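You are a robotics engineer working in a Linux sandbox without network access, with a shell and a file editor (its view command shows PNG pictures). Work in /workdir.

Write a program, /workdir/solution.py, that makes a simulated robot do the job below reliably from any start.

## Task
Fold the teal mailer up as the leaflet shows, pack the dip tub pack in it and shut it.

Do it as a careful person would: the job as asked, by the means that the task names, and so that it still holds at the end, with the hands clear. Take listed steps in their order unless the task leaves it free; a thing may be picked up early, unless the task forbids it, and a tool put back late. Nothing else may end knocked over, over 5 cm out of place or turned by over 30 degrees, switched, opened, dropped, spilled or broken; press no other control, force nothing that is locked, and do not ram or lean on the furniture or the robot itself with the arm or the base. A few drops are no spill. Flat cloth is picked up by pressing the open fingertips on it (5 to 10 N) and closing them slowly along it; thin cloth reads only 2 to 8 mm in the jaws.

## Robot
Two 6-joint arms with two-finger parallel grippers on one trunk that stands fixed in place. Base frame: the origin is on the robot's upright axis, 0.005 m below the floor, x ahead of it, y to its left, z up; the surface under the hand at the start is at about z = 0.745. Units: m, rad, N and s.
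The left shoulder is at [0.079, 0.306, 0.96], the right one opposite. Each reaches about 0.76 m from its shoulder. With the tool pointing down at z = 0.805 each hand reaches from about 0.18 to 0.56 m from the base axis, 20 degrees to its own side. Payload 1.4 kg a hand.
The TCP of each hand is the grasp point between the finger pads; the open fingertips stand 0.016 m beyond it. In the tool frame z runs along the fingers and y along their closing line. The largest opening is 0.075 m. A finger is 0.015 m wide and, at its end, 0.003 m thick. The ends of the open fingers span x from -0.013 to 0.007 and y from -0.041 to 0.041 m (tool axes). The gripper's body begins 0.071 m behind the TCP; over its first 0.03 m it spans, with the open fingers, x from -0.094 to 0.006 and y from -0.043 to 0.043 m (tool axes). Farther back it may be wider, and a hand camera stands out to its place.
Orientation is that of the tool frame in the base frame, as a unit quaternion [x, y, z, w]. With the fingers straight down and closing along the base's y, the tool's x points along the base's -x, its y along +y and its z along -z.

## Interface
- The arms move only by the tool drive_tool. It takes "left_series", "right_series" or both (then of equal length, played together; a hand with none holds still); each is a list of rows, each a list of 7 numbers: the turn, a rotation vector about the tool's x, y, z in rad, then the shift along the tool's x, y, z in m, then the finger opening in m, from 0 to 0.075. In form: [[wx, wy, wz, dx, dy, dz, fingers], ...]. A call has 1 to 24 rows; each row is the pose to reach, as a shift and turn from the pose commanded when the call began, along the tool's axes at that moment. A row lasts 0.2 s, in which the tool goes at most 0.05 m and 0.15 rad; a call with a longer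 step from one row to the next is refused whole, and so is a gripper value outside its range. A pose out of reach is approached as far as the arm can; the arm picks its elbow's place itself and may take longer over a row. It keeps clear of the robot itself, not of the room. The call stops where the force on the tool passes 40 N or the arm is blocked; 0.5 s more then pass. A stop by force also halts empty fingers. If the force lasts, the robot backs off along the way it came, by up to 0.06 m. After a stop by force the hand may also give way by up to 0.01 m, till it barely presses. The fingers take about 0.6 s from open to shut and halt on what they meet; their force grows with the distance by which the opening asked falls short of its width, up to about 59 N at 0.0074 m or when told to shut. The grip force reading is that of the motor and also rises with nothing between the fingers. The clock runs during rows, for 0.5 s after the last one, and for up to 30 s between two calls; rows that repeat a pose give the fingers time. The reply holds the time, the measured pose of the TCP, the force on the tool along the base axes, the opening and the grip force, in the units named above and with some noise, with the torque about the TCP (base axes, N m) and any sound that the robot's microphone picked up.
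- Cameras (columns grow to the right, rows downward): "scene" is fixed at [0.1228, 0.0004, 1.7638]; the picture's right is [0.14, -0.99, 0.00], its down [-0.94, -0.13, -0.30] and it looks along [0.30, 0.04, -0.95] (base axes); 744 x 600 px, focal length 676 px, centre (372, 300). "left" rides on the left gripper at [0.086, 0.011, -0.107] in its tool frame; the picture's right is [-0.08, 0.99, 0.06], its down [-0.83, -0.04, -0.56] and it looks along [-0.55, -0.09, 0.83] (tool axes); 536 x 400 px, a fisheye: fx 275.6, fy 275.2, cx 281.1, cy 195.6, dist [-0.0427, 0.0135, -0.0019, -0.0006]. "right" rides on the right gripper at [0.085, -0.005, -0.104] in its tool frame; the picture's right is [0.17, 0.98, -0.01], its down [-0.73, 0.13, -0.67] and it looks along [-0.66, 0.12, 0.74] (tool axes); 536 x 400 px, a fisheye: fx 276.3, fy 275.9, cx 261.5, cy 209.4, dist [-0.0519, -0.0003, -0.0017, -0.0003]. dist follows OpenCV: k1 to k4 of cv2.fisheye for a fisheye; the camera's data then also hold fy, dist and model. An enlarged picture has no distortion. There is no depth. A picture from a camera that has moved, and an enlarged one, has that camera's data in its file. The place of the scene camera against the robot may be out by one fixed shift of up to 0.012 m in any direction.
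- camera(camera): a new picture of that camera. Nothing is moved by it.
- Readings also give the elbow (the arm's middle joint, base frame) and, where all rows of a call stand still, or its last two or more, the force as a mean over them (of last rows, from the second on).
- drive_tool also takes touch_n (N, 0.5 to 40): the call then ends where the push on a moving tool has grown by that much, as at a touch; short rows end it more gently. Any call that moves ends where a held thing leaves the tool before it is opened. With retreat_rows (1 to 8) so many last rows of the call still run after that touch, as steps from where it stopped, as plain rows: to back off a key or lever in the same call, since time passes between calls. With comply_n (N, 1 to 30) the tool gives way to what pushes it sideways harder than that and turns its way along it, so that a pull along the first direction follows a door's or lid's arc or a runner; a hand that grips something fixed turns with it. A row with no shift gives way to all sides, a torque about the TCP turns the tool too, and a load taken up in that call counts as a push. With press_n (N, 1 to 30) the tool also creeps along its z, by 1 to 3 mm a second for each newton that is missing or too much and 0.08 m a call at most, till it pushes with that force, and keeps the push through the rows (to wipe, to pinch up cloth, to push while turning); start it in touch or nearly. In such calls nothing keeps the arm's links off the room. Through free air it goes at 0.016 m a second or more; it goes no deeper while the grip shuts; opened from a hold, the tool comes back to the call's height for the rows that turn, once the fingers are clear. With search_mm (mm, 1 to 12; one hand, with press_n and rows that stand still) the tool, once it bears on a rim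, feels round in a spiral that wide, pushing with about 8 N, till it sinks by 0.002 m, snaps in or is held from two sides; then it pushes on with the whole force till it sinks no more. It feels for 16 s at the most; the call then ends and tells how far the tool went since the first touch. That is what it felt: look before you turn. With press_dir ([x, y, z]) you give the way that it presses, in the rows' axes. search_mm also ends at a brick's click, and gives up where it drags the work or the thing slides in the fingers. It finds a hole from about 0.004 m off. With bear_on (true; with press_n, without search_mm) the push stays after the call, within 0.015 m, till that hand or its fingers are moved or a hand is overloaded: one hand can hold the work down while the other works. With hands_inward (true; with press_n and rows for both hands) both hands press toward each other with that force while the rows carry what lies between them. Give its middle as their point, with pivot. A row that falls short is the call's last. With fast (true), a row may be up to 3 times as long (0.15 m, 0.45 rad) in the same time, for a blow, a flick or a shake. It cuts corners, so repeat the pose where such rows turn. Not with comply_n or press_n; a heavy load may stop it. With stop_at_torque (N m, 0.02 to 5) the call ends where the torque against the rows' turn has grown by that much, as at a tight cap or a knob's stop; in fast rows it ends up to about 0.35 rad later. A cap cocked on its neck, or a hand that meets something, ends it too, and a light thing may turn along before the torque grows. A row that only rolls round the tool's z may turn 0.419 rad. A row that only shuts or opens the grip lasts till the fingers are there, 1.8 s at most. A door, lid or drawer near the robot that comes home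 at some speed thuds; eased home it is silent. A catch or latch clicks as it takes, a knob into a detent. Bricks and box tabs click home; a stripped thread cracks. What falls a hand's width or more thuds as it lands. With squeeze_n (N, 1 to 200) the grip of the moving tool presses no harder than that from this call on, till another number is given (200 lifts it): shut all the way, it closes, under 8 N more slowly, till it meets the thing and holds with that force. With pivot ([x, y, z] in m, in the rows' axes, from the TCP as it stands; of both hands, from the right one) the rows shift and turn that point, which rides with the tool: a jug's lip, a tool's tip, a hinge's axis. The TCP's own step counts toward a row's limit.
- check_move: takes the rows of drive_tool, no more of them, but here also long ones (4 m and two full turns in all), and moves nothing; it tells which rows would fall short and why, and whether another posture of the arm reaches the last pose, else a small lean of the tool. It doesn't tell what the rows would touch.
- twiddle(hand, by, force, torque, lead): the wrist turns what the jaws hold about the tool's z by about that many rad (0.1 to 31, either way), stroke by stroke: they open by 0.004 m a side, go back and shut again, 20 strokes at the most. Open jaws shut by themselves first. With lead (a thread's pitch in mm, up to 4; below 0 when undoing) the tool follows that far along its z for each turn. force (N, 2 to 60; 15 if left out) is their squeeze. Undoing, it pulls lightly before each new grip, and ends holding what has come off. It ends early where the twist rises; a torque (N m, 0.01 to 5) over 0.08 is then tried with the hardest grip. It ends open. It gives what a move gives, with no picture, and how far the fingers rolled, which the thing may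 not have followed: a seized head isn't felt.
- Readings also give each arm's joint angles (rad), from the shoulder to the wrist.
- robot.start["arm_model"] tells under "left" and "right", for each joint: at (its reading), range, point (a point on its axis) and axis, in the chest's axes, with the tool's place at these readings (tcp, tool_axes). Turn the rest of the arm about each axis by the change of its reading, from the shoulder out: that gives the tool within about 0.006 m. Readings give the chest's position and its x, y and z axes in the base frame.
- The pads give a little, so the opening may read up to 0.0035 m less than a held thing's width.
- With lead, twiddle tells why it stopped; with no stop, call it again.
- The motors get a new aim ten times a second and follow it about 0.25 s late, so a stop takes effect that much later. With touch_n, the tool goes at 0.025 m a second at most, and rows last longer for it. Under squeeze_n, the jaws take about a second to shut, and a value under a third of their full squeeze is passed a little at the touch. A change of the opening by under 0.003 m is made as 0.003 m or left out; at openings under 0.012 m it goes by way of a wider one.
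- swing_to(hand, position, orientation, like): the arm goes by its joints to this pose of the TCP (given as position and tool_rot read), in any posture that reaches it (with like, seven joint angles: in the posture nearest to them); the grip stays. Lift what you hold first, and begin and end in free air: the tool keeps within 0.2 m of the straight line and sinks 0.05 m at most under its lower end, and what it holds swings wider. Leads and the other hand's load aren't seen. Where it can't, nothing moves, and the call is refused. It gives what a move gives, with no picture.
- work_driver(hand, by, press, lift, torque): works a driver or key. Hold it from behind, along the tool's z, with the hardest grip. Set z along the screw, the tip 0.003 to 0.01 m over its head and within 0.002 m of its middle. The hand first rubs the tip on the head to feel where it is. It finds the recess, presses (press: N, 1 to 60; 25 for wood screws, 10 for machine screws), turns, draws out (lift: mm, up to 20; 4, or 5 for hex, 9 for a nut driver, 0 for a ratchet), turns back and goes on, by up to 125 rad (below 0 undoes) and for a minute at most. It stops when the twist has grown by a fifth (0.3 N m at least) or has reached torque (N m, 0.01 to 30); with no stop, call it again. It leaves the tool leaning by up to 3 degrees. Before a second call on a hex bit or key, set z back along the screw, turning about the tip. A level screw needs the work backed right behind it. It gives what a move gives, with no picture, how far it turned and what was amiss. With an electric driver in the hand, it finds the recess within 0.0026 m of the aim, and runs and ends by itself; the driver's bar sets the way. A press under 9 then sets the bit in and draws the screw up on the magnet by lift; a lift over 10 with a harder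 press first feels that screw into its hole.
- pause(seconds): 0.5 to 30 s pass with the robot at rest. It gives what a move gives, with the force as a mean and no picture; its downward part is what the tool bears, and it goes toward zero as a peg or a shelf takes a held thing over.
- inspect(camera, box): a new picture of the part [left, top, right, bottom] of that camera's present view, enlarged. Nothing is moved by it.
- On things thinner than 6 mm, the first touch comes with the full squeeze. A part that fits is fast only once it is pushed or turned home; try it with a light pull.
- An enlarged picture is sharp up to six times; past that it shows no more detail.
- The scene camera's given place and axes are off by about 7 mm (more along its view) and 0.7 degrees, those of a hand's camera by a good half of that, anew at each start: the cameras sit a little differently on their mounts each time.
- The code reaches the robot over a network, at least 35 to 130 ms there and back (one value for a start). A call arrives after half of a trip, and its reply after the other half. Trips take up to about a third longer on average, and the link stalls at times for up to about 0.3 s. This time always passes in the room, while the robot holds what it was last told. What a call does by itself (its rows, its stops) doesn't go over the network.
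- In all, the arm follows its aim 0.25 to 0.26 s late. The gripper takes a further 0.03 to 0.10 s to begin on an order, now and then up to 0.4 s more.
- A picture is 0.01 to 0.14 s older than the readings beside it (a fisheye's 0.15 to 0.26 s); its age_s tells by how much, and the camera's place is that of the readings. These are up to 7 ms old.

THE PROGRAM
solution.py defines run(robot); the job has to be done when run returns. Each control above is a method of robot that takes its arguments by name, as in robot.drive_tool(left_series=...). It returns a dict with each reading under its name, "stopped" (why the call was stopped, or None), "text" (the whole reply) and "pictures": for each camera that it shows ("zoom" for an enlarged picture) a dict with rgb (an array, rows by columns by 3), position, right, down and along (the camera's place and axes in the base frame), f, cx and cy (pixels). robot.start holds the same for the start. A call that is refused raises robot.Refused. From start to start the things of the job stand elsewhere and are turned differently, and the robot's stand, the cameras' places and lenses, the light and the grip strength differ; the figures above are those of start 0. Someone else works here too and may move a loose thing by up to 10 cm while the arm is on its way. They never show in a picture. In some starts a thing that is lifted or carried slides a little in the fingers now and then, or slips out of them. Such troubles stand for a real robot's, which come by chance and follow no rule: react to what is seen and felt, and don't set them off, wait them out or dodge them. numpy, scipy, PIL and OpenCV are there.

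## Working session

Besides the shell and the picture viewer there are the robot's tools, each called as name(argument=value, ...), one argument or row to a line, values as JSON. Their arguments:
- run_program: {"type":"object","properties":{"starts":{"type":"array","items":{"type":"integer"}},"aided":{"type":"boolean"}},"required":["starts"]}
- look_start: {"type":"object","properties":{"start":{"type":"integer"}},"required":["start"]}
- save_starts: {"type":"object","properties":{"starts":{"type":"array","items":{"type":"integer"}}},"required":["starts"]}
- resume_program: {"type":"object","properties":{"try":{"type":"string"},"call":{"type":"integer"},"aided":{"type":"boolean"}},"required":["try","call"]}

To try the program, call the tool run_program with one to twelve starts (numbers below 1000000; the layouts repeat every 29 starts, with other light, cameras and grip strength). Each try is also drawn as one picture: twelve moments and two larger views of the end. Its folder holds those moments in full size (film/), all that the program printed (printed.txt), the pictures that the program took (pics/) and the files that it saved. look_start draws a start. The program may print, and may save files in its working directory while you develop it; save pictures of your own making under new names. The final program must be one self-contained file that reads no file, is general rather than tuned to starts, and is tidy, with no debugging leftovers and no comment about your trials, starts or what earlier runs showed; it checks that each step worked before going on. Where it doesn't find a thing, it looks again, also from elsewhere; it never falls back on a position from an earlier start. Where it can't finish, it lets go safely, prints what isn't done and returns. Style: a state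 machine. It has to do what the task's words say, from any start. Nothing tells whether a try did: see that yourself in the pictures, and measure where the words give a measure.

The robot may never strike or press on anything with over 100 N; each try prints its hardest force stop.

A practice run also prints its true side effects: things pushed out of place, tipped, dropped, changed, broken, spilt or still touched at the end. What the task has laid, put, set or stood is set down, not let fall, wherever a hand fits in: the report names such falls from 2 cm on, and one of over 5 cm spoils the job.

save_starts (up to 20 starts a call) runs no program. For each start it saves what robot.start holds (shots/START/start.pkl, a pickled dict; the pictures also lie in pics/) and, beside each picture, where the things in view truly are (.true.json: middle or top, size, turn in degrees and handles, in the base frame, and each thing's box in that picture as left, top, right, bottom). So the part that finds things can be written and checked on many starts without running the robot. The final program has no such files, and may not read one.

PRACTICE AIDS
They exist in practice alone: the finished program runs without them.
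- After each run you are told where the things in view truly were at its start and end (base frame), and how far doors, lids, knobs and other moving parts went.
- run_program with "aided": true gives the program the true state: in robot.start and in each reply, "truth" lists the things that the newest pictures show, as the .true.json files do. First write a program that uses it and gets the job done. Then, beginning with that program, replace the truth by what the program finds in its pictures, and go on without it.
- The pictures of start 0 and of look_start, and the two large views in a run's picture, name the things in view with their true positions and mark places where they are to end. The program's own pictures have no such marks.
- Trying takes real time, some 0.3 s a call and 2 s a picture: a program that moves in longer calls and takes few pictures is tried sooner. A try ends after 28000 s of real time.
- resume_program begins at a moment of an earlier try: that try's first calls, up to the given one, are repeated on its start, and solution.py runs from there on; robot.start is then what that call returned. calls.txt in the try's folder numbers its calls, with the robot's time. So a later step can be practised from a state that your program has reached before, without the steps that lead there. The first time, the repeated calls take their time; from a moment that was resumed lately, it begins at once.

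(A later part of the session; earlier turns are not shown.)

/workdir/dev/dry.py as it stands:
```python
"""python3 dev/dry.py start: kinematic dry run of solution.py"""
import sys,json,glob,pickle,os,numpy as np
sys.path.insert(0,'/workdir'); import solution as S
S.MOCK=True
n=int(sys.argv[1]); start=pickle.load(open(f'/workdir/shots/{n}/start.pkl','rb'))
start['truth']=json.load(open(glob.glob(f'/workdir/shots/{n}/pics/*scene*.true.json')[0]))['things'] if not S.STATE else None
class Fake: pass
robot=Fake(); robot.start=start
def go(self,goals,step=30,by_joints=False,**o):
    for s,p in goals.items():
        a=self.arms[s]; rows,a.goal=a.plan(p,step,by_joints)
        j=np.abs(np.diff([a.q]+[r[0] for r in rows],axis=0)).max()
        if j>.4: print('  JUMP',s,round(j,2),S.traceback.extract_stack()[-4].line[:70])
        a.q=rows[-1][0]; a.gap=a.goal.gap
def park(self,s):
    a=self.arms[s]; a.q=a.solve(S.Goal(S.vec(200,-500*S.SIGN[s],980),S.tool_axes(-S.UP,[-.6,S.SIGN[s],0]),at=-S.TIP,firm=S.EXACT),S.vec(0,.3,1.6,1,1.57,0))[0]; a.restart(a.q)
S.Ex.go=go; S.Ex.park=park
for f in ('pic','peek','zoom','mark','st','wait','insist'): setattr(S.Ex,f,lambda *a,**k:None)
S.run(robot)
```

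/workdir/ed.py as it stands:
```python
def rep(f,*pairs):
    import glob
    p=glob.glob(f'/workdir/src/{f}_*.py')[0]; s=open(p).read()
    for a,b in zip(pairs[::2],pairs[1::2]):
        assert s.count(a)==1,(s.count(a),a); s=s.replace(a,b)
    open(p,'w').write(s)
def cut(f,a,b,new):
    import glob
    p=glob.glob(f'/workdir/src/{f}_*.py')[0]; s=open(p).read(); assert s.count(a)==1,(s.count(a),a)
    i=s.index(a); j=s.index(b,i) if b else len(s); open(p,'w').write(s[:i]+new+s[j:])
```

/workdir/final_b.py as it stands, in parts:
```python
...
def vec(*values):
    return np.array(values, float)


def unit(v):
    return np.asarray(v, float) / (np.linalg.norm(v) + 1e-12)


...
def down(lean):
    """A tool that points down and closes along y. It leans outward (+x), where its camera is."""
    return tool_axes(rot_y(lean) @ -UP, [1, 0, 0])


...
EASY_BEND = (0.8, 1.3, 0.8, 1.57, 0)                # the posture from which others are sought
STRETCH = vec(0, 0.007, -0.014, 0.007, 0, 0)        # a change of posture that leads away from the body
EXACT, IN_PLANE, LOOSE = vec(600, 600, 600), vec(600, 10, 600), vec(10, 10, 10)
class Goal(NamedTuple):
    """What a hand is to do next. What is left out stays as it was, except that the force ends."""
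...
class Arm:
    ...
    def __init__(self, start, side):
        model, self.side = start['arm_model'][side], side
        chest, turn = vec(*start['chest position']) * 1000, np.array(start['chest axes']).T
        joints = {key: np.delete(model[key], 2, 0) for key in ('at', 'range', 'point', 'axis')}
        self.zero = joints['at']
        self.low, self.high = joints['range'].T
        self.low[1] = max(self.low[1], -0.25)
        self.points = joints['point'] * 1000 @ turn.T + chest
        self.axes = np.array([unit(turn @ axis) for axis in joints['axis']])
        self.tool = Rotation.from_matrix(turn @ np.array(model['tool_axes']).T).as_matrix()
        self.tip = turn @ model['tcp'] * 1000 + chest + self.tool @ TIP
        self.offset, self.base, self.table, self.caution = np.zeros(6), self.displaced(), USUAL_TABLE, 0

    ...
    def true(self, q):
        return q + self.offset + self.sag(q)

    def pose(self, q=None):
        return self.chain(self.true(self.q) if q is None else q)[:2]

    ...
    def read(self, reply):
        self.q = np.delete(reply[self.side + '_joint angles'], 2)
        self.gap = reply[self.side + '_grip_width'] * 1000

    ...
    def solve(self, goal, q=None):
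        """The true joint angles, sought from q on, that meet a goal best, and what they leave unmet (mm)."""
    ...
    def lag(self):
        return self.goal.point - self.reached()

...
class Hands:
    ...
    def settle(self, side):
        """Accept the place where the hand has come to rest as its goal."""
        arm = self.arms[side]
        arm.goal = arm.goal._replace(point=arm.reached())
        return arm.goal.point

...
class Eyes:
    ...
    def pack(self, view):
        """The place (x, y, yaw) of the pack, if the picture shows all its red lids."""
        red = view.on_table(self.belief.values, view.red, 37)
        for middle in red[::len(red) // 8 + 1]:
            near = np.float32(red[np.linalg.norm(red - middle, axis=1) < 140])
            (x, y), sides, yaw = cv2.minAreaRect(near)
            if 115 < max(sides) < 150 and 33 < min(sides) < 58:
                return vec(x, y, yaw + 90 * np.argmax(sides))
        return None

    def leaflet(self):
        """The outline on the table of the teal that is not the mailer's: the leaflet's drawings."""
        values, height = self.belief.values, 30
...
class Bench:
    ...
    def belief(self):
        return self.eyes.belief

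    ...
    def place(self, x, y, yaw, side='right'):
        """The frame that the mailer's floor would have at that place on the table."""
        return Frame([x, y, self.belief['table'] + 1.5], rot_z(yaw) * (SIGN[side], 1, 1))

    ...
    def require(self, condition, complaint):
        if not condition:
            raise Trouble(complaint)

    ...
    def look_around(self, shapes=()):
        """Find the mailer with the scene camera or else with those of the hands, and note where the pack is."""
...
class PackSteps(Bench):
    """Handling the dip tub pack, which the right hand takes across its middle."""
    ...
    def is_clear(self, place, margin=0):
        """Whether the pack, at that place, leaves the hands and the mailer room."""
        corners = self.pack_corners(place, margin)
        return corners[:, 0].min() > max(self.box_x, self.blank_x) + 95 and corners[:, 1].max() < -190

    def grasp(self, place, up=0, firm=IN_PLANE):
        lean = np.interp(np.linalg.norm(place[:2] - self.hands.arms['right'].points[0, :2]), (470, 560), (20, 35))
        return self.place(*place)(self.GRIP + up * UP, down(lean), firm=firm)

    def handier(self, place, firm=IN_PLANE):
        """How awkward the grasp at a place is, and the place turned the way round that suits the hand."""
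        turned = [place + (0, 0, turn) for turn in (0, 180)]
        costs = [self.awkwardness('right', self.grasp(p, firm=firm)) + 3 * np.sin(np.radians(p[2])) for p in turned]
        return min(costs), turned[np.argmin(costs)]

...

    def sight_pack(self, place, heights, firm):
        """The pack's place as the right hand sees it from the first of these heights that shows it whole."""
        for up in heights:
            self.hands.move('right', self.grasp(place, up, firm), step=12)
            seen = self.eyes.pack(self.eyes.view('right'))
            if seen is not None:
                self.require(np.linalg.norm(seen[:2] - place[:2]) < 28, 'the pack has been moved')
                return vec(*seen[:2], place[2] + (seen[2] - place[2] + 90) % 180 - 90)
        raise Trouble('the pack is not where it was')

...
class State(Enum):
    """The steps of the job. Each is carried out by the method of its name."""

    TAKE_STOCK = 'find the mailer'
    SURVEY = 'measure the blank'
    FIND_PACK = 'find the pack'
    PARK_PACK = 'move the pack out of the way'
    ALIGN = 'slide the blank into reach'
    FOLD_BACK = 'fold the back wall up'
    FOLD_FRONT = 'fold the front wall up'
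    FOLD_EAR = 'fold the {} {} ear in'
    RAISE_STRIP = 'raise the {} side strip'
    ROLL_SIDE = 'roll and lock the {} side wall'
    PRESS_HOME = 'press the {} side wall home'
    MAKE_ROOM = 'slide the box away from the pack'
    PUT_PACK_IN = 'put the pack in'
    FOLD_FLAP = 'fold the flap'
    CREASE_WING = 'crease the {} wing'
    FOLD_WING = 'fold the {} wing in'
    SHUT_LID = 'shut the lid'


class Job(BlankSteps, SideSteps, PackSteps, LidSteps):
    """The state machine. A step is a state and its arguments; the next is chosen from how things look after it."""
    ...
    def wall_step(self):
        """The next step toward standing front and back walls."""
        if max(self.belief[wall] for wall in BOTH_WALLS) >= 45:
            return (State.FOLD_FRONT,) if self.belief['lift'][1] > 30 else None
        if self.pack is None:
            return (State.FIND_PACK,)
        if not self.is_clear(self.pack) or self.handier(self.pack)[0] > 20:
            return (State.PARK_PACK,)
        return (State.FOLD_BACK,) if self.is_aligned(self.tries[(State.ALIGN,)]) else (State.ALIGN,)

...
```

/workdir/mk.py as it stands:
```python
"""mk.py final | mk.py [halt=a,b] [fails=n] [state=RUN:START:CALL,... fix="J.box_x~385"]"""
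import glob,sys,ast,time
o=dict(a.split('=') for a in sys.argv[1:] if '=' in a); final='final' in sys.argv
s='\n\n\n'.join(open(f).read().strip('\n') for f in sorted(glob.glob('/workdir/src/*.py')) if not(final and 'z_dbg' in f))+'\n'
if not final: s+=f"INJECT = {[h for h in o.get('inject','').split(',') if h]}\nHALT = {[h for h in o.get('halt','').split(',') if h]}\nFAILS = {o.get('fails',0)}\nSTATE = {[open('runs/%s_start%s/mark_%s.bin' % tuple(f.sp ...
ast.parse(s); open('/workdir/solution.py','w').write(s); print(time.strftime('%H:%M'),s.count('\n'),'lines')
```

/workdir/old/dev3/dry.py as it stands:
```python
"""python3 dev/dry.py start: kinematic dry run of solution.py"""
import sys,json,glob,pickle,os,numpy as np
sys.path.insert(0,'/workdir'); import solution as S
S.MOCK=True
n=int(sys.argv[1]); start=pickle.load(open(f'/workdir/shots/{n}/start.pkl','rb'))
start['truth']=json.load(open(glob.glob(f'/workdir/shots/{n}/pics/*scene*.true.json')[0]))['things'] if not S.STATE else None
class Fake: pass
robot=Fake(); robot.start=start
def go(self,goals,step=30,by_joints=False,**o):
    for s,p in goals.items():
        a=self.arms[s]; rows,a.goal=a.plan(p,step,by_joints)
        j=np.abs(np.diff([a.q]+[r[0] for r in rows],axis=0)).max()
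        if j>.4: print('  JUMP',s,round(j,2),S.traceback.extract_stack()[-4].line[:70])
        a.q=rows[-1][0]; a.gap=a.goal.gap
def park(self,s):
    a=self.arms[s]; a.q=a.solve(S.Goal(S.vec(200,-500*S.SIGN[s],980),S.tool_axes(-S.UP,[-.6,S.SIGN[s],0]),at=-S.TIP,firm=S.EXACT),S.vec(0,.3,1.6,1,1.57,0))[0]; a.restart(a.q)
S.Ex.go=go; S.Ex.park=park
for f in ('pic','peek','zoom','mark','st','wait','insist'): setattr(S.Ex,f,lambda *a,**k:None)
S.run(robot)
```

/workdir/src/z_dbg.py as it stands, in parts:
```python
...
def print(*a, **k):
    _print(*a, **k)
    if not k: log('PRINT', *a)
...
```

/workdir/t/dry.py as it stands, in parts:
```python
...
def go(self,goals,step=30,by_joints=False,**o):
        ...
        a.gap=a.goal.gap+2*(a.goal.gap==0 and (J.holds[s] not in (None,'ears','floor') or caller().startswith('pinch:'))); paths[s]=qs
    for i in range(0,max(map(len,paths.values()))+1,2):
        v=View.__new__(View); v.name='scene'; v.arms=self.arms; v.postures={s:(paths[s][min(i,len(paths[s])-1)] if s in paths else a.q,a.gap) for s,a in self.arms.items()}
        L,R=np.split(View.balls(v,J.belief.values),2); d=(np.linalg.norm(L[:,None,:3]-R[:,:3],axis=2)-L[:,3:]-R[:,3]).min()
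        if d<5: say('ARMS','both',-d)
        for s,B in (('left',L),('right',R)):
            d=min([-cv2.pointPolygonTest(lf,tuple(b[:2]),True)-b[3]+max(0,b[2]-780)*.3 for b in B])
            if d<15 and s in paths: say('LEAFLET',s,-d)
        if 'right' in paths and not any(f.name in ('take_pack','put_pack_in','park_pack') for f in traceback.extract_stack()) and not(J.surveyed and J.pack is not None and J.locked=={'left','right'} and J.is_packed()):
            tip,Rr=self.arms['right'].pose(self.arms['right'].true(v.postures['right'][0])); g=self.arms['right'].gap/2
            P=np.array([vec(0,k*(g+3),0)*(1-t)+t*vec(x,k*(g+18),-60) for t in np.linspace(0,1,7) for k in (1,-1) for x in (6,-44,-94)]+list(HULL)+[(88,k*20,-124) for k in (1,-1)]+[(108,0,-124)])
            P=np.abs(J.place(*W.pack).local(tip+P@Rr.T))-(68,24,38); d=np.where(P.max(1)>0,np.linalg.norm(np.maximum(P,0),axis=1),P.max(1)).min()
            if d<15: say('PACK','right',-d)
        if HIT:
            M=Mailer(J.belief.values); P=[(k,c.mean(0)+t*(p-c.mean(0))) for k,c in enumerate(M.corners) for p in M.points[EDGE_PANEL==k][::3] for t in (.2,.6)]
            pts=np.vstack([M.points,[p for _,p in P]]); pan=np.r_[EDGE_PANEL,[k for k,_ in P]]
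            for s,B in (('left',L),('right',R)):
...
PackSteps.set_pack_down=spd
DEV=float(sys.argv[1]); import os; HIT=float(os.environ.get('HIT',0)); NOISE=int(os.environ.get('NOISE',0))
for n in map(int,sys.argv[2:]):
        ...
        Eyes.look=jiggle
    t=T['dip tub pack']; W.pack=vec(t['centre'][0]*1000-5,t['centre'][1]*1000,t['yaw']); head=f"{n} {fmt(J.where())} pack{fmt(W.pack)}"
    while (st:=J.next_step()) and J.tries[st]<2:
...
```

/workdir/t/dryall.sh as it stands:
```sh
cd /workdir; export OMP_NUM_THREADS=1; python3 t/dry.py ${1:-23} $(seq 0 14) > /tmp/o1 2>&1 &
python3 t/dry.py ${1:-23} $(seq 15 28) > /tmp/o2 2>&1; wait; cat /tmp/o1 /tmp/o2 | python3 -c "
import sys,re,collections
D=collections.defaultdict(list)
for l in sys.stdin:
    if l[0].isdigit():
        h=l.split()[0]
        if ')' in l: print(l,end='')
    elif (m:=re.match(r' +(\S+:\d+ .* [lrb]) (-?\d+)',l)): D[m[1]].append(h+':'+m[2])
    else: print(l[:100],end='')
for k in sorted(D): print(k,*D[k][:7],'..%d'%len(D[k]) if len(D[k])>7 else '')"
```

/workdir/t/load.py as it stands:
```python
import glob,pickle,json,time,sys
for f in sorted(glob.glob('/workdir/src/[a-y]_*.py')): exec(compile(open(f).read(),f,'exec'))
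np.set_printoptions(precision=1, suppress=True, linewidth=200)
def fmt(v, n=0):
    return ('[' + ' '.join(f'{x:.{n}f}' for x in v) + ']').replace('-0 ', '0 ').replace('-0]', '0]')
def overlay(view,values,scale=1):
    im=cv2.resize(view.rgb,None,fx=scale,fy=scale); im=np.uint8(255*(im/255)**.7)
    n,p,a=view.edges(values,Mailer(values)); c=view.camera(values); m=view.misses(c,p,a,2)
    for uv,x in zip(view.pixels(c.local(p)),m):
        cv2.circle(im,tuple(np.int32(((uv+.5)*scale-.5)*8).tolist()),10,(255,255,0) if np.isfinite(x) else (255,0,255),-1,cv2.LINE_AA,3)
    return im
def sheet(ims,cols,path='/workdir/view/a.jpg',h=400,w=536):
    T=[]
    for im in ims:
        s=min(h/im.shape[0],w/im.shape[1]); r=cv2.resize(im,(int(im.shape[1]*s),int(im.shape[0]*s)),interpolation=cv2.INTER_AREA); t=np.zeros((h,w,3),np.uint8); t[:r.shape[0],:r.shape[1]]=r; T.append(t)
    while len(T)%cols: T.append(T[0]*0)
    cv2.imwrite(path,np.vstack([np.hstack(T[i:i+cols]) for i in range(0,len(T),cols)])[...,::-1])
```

View /workdir/view/a.jpg

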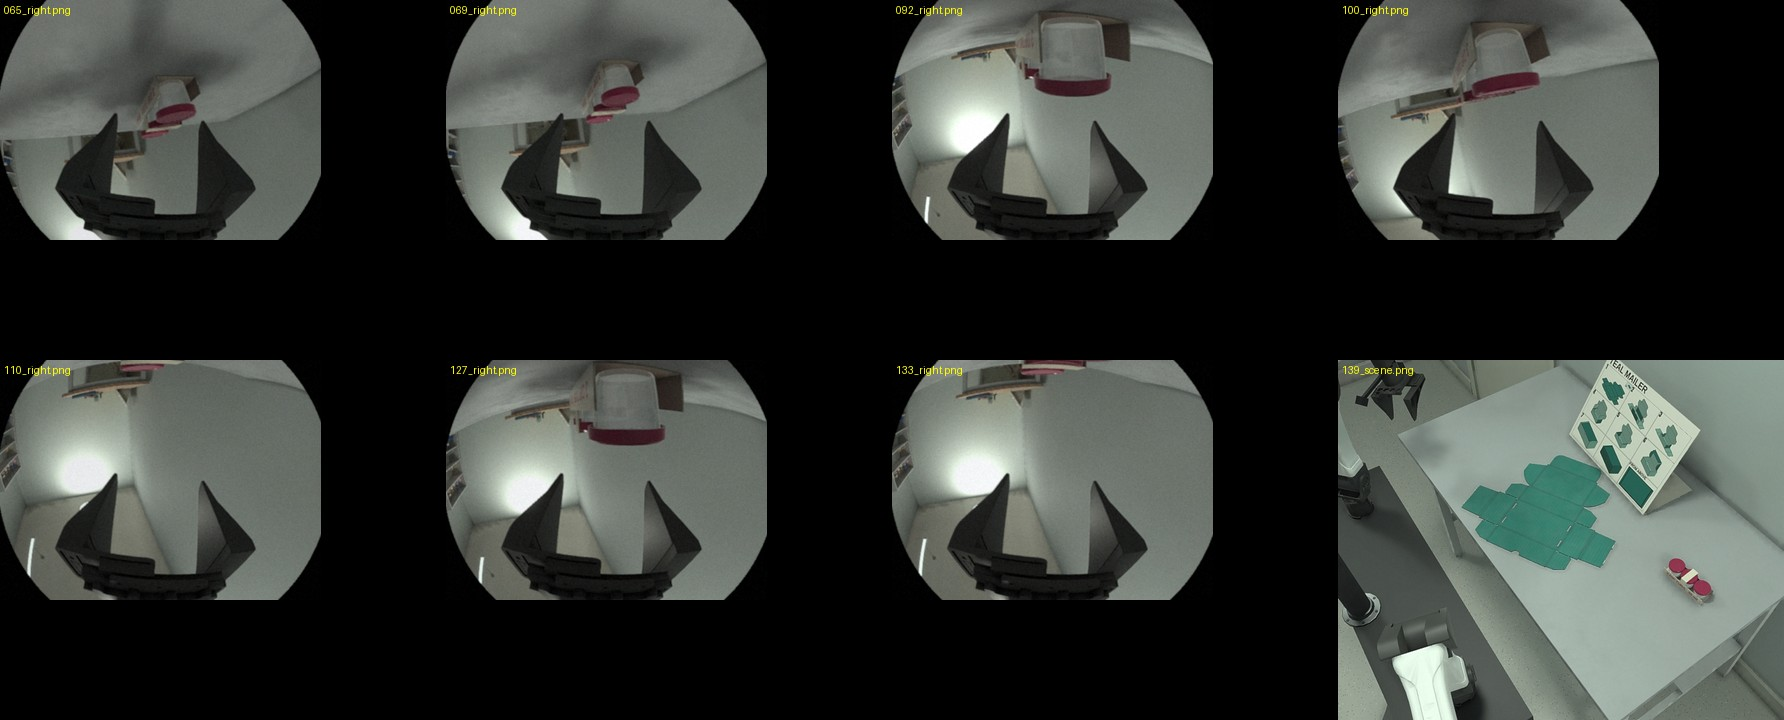

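```bash
cd /workdir && cat > t/far.py <<'E'
exec(open('/workdir/t/load.py').read())
class Fake: Refused=KeyError
s=pickle.load(open('shots/3/start.pkl','rb')); r=Fake(); r.start=s; J=Job(r); A=J.hands.arms['right']; J.belief.values[3]=A.table=733
print(fmt(A.low,2),fmt(A.high,2),fmt(A.points[0]))
for p in ((674,-263,6),(710,-328,6),(720,-328,6),(666,-25,-17),(700,-300,90),(740,-300,45)):
    firm=vec(90,10,600); c,pl=J.handier(vec(*p),firm); print(p,f'd={np.linalg.norm(vec(*p[:2])-A.points[0,:2]):.0f} cost {c:.0f}',fmt(pl)); q=None
    for up in (90,38,0):
        g=J.grasp(pl,up,firm); q,u=A.solve(g,q); t,R=A.pose(q); print('   ',up,fmt(q,2),f'unmet {u:.0f} lean {np.degrees(np.arccos(-R[2,2])):.0f} cam z {(t+R@vec(85,0,-120))[2]-733:.0f}')
E
python3 mk.py >/dev/null; python3 t/far.py; cat > solution.py <<'E'
def run(robot):
    for s in ('left','right'): print(s, robot.start[s+'_joint angles'], robot.start[s+'_position'], robot.start[s+'_tool_rot'])
    print(robot.start['text'][:300])
E
```

```text
[-2.58 -0.25 0.03 -1.54 0.03 -2.06] [3.02 2.06 3.05 1.54 3.11 2.06] [60 -300 919]
(674, -263, 6) d=615 cost -0 [674 -263 186]
    90 [0.05 1.08 0.77 0.68 1.54 -0.04] unmet 0 lean 35 cam z 157
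    38 [0.05 1.12 0.90 0.52 1.54 -0.04] unmet 0 lean 35 cam z 105
    0 [0.05 1.18 0.94 0.42 1.54 -0.04] unmet 0 lean 35 cam z 67
(710, -328, 6) d=651 cost 1 [710 -328 186]
    90 [-0.06 1.36 0.24 0.87 1.47 -0.13] unmet 0 lean 39 cam z 147
    38 [-0.06 1.45 0.24 0.81 1.47 -0.13] unmet 0 lean 37 cam z 100
    0 [-0.06 1.52 0.24 0.75 1.47 -0.13] unmet 0 lean 36 cam z 64
(720, -328, 6) d=661 cost 3 [720 -328 186]
    90 [-0.06 1.37 0.24 0.82 1.46 -0.13] unmet 0 lean 41 cam z 141
    38 [-0.06 1.46 0.24 0.75 1.46 -0.13] unmet 0 lean 39 cam z 94
    0 [-0.06 1.53 0.24 0.70 1.47 -0.13] unmet 0 lean 39 cam z 58
(666, -25, -17) d=666 cost 14 [666 -25 163]
    90 [0.56 1.42 0.24 0.75 2.23 0.60] unmet 0 lean 54 cam z 110
    38 [0.56 1.51 0.24 0.69 2.20 0.62] unmet 0 lean 52 cam z 63
    0 [0.53 1.56 0.24 0.66 2.09 0.62] unmet 2 lean 47 cam z 36
(700, -300, 90) d=640 cost 52 [700 -300 270]
    90 [-0.15 1.40 0.24 1.01 0.78 -1.37] unmet 4 lean 52 cam z 122
    38 [-0.10 1.46 0.24 0.99 0.97 -1.40] unmet 4 lean 42 cam z 95
    0 [-0.09 1.53 0.24 0.94 1.04 -1.40] unmet 5 lean 39 cam z 67
(740, -300, 45) d=680 cost 47 [740 -300 225]
    90 [-0.17 1.46 0.24 0.60 0.77 -0.58] unmet 0 lean 62 cam z 89
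    38 [-0.16 1.56 0.24 0.54 0.79 -0.60] unmet 0 lean 61 cam z 41
    0 [-0.09 1.57 0.24 0.59 1.07 -0.63] unmet 5 lean 50 cam z 32
```

resume_program(
  try="104_start119",
  call=132,
)

```text
start 119: the program ran to its end; ended at 203 s after 0 calls; force stops 0; side effects: none; picture: runs/105_start119/film.png
truly, at the start (base frame, m): teal mailer middle [0.477, 0.074, 0.737], turned -62.0 degrees; dip tub pack middle [0.674, -0.263, 0.756], turned -84.0 degrees; teal mailer inside top [0.481, 0.076, 0.739], turned -62.0 degrees; teal mailer left front ear middle [0.342, 0.14, 0.737], turned to -0.0 degrees (shut 90.0, open 0.0); teal mailer front wall middle [0.399, 0.032, 0.737], turned to 0.0 degrees (shut 90.0, open 0.0); teal mailer left outer wall middle [0.414, 0.192, 0.737], turned to -0.0 degrees (shut 90.0, open 0.0); teal mailer left wall top middle [0.397, 0.223, 0.737], turned to 0.0 degrees (shut 90.0, open 0.0); teal mailer left inner wall middle [0.38, 0.254, 0.737], turned to 0.0 degrees (shut 90.0, open 0.0); teal mailer left back ear middle [0.496, 0.224, 0.737], turned to 0.0 degrees (shut 90.0, open 0.0); teal mailer right front ear middle [0.458, -0.075, 0.737], turned to -0.0 degrees (shut 90.0, open 0.0); teal mailer back wall middle [0.556, 0.117, 0.737], turned to -0.0 degrees (shut 90.0, open 0.0); teal mailer right outer wall middle [0.541, -0.043, 0.737], turned to -0.0 degrees (shut 90.0, open 0.0); teal mailer left lid wing middle [0.58, 0.259, 0.737], turned to 0.0 degrees (shut 90.0, open 0.0); teal mailer right wall top middle [0.558, -0.074, 0.737], turned to 0.0 degrees (shut 90.0, open 0.0); teal mailer right back ear middle [0.613, 0.009, 0.737], turned to 0.0 degrees (shut 90.0, open 0.0); teal mailer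 lid middle [0.633, 0.159, 0.737], turned to -0.0 degrees (shut 90.0, open 0.0)
truly, at the end (base frame, m): teal mailer middle [0.477, 0.074, 0.737], turned -62.0 degrees; dip tub pack middle [0.71, -0.328, 0.756], turned -84.0 degrees; teal mailer inside top [0.481, 0.076, 0.739], turned -62.0 degrees; teal mailer left inner wall middle [0.38, 0.254, 0.737], turned to 0.0 degrees (shut 90.0, open 0.0); teal mailer left wall top middle [0.397, 0.223, 0.737], turned to 0.0 degrees (shut 90.0, open 0.0); teal mailer left outer wall middle [0.414, 0.192, 0.737], turned to -0.0 degrees (shut 90.0, open 0.0)
truly, parts that move: teal mailer left front ear turns from 90 (shut) to 0 (open) degrees: -0 at the start, -0 to -0 on the way, -0 at the end; teal mailer front wall turns from 90 (shut) to 0 (open) degrees: 0 at the start, 0 to 0 on the way, 0 at the end; teal mailer left outer wall turns from 90 (shut) to 0 (open) degrees: -0 at the start, -0 to -0 on the way, -0 at the end; teal mailer left wall top turns from 90 (shut) to 0 (open) degrees: 0 at the start, 0 to 0 on the way, 0 at the end; teal mailer left inner wall turns from 90 (shut) to 0 (open) degrees: 0 at the start, 0 to 0 on the way, 0 at the end; teal mailer left back ear turns from 90 (shut) to 0 (open) degrees: 0 at the start, 0 to 0 on the way, 0 at the end; teal mailer right front ear turns from 90 (shut) to 0 (open) degrees: -0 at the start, -0 to -0 on the way, -0 at the end; teal mailer back wall turns from 90 (shut) to 0 (open) degrees: -0 at the start, -0 to -0 on the way, -0 at the end
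left [-0.97, 0.077, 0.0, 1.754, 1.311, 1.562, 0.052] [0.2036, 0.5031, 0.9781] [-0.49, 0.872, -0.004, 0.002]
right [-0.915, 1.161, 0.0, 0.033, 1.539, 1.709, 0.087] [0.3639, -0.7259, 0.9747] [0.481, 0.85, -0.143, 0.158]
clock: 202.8
left_position: [0.2036, 0.5031, 0.9781]
left_tool_rot: [-0.49, 0.872, -0.004, 0.002]
left_force: [1.5, 2.8, 1.5]
left_moment: [0.0, -0.04, -0.04]
left_grip_width: 0.075
left_gripper_force: 0.0
left_joint angles: [-0.97, 0.077, 0.0, 1.754, 1.311, 1.562, 0.052]
left_elbow: [0.0829, 0.3328
```

```bash
cd /workdir && cp final_b.py solution.py
```

```text
(no output)
```

```bash
cd /workdir; python3 - <<'E'
import json,glob,numpy as np
for f in sorted(glob.glob('runs/104_start119/pics/*_right.json'))[6:]:
    j=json.load(open(f)); print(f[-14:-5],np.round(np.array(j['position'])*1000),np.round(j['along'],2))
E
sed -n '50,112p' runs/104_start119/calls.txt | grep -v check | awk '{printf "%s:%s:%s ",$1,$2,substr($4,1,5)}'; grep -o '"pictures"\|def [a-z_]*' /dev/null
```

```text
060_right [ 611. -130.  854.] [ 0.42 -0.89 -0.21]
065_right [ 620. -135.  820.] [ 0.42 -0.87 -0.25]
069_right [ 614. -131.  829.] [ 0.42 -0.88 -0.2 ]
092_right [ 665. -205.  750.] [ 0.32 -0.85  0.43]
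095_right [ 665. -194.  792.] [ 0.36 -0.9   0.24]
100_right [ 658. -191.  780.] [ 0.42 -0.9   0.09]
104_right [ 659. -188.  771.] [ 0.4  -0.89  0.23]
107_right [ 668. -198.  770.] [ 0.34 -0.84  0.42]
110_right [ 681. -204.  817.] [ 0.27 -0.81  0.51]
127_right [ 664. -204.  754.] [ 0.32 -0.85  0.42]
130_right [ 658. -195.  773.] [ 0.37 -0.9   0.24]
133_right [ 680. -206.  824.] [ 0.26 -0.82  0.5 ]
150_right [ 664. -204.  750.] [ 0.32 -0.85  0.43]
153_right [ 663. -194.  789.] [ 0.36 -0.9   0.24]
156_right [ 680. -206.  823.] [ 0.26 -0.82  0.51]
```

```bash
cd /workdir && cp -r src old_src_104 && python3 - <<'E'
from ed import *
rep('b','''        self.low[1] = max(self.low[1], -0.25)
''','''        self.low[1:3] = np.maximum(self.low[1:3], LEAST_BEND)
''','''STRETCH =''','''LEAST_BEND = (-0.25, 0.35)                          # of shoulder and elbow; a straight elbow can bend the wrong way
STRETCH =''')
E
python3 mk.py >/dev/null; cat > t/far.py <<'E'
exec(open('/workdir/t/load.py').read())
class Fake: Refused=KeyError
s=pickle.load(open('shots/3/start.pkl','rb')); r=Fake(); r.start=s; J=Job(r); A=J.hands.arms['right']; J.belief.values[3]=A.table=738
for firm in (IN_PLANE,vec(90,10,600)):
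  print('rel yaw 0 20 40 55 70 90')
  for d in (500,520,540,560,580,600,630,660):
    print(d,*[f"{J.handier(vec(60+d,-300,y),firm)[0]:4.0f}" for y in (0,20,40,55,70,90)])
for n in range(29):
    T={t['name']:t for f in sorted(glob.glob(f'shots/{n}/pics/*.true.json')) for t in json.load(open(f))['things']}; t=T['dip tub pack']; p=vec(t['centre'][0]*1000,t['centre'][1]*1000,t['yaw'])
    d=np.linalg.norm(p[:2]-A.points[0,:2])
    if d>490: print(n,fmt(p),f'd={d:.0f}',f'{J.handier(p)[0]:.0f}',f'{J.handier(p,vec(90,10,600))[0]:.0f}')
E
python3 t/far.py; grep -h "PACK scene" runs/101_start*/log.txt | awk '{print $3,$4,$5}' | sort | uniq | awk 'NR%3==0' | tr '\n' ' '; cp final_b.py solution.py
```

```text
rel yaw 0 20 40 55 70 90
500    0   -1   -2   -2   -3   -3
520    0   -1   -2   -2   -3   -3
540    0   -1   -2   -2   -3  186
560    0   -1   -2   -2   -3  669
580    0   -1   -2   -2   92 1102
600    0   -1   -2    1  454 2352
630    0   -1    3  114  966 2902
660    4    5   40  500 2500 3831
rel yaw 0 20 40 55 70 90
500    0   -1   -2   -2   -3   -3
520    0   -1   -2   -2   -3   -3
540    0   -1   -2   -2   -3    9
560    0   -1   -2   -2   -3   14
580    0   -1   -2   -2    8   15
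600    0   -1   -2    1   10   16
630    0   -1    2   10   13   45
660    4    5   10   25   52   79
1 [604 -197 151] d=554 1 1
3 [674 -263 -84] d=615 2445 27
8 [664 -42 66] d=657 67 10
12 [579 -75 39] d=566 -2 -2
20 [666 -25 73] d=666 318 20
26 [520 -86 -66] d=507 -3 -3
[383 -4 91] [401 2 92] [426 -144 88] [428 -141 87] [547 -236 1] [571 -233 0] [592 -234 1] [596 -231 179] [602 -235 180] [609 -235 180] [664 -41 66] [673 -209 180] 
```

```bash
cd /workdir && python3 - <<'E'
from ed import *
rep('h','''    def grasp(self, place, up=0, firm=IN_PLANE):
        lean = np.interp(np.linalg.norm(place[:2] - self.hands.arms['right'].points[0, :2]), (470, 560), (20, 35))
''','''    def to_shoulder(self, place):
        return self.hands.arms['right'].points[0, :2] - place[:2]

    def grasp(self, place, up=0, firm=IN_PLANE):
        lean = np.interp(np.linalg.norm(self.to_shoulder(place)), (470, 560), (20, 35))
''','''    def sight_pack(self''','''    def is_far(self, place):
        """Whether the arm is too short to grasp the pack well at that place."""
        return np.linalg.norm(self.to_shoulder(place)) > 510 and self.handier(place)[0] > 20

    def draw_pack(self):
        """Slide the pack toward the right shoulder with a fingertip on its middle lid."""
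        go, (x, y) = partial(self.hands.move, 'right'), self.to_shoulder(self.pack)
        frame = self.place(*self.pack[:2], np.degrees(np.arctan2(y, x)))

        def touch(way, up=0, force=0):
            return frame([way - 8, 0, 41 + up], down(45), 0, force * vec(0.4 * (way > 0), 0, -1), firm=LOOSE)

        go(touch(0, 60), by_joints=True)
        go(touch(0, 14), step=12)
        go(touch(0, 0, 1), touch(0, 0, 4), step=4)
        self.require(self.hands.arms['right'].lag()[2] < 14, 'the fingers miss the pack')
        go(touch(5, 0, 4), touch(120, 0, 4), step=6)
        self.hands.settle('right')
        go(Goal(), touch(120, 60))
        self.look_around()

    def sight_pack(self''')
rep('j','''    PARK_PACK =''','''    DRAW_PACK = 'slide the pack into reach'
    PARK_PACK =''','''        if not self.is_clear(self.pack) or''','''        if self.is_far(self.pack):
            return (State.DRAW_PACK,)
        if not self.is_clear(self.pack) or''','''            return None
        return (State.MAKE_ROOM,)''','''            return None
        if self.is_far(self.pack):
            return (State.DRAW_PACK,)
        return (State.MAKE_ROOM,)''')
s=open('t/dry.py').read()
if 'draw_pack' not in s:
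    s=s.replace("DEV=float(","""oldd=PackSteps.draw_pack
def dp(self):
    W.pack=W.pack+np.r_[112*unit(self.to_shoulder(W.pack)),0]; oldd(self)
PackSteps.draw_pack=dp
DEV=float(""").replace("('take_pack','put_pack_in','park_pack')","('take_pack','put_pack_in','park_pack','draw_pack')")
    s=s.replace("head=f\"{n} ","W.pack[:2]+=eval(os.environ.get('MOVE','0')); head=f\"{n} ")
    open('t/dry.py','w').write(s)
E
python3 mk.py fails=5 halt=fold_back && sh t/dryall.sh | cut -c1-150; for m in "(100,0)" "(70,70)" "(70,-70)"; do echo MOVE $m; MOVE=$m OMP_NUM_THREADS=1 python3 t/dry.py 23 1 3 8 12 20 | grep -E "^[0-9]|pack" | cut -c1-110; done
```

```text
12:15 2104 lines
fold_ear:29 PACK r 0:-13 2:-11 3:-11 4:-12 5:-13 6:-15 7:-14 ..23
fold_ear:30 PACK r 0:-14 2:-15 3:-12 4:-14 5:-14 11:-14 13:-14 ..14
fold_flap:24 ARMS b 1:4 22:-0 23:6 25:3 
fold_flap:24 dev l 1:24 23:23 25:26 27:24 
fold_flap:26 ARMS b 1:4 22:-0 23:6 25:3 
fold_flap:27 dev l 19:23 
MOVE (100,0)
1 [299 76 -94] pack[699 -197 151]>[555 -235 180] x300/375 
3 [472 74 -62] pack[769 -263 -84]>[595 -235 180] x420/385 
8 [456 311 -122] pack[759 -42 66]>[595 -235 180] x420/385 
    draw_pack:55 dev r 40 [5 -21 -33]
    draw_pack:56 dev r 51 [6 -20 -47]
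    draw_pack:58 dev r 46 [6 -18 -42]
12 [460 180 -93] pack[674 -75 39]>[591 -235 180] x420/391 
20 [465 197 -97] pack[761 -25 73]>[598 -235 180] x420/388 
    draw_pack:54 LEAFLET r -11 
    draw_pack:55 dev r 50 [-6 -25 44]
    draw_pack:55 LEAFLET r -0 
    draw_pack:56 dev r 61 [-7 -24 56]
    draw_pack:56 LEAFLET r 4 
    draw_pack:58 dev r 56 [-7 -22 51]
    draw_pack:58 LEAFLET r 4 
MOVE (70,70)
1 [299 76 -94] pack[669 -127 151]>[555 -235 180] x300/375 
3 [472 74 -62] pack[739 -193 -84]>[595 -235 180] x420/385 
8 [456 311 -122] pack[729 28 66]>[595 -235 180] x420/385 
    draw_pack:55 dev r 40 [5 -21 -33]
    draw_pack:56 dev r 51 [6 -20 -47]
    draw_pack:58 dev r 46 [6 -18 -42]
12 [460 180 -93] pack[644 -5 39]>[591 -235 180] x420/391 
20 [465 197 -97] pack[731 45 73]>[598 -235 180] x420/388 
    draw_pack:55 dev r 52 [6 -25 -45]
    draw_pack:56 dev r 63 [8 -25 -57]
    draw_pack:58 dev r 57 [7 -22 -52]
MOVE (70,-70)
1 [299 76 -94] pack[669 -267 151] x300/375 
3 [472 74 -62] pack[739 -333 -84]>[595 -235 180] x420/385 
8 [456 311 -122] pack[729 -112 66]>[595 -235 180] x420/385 
12 [460 180 -93] pack[644 -145 39]>[591 -235 180] x420/391 
20 [465 197 -97] pack[731 -95 73]>[598 -235 180] x420/388 
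```

```bash
cd /workdir; tail -5 solution.py
```

```text
INJECT = []
HALT = ['fold_back']
FAILS = 5
STATE = None
FIX = ''
```

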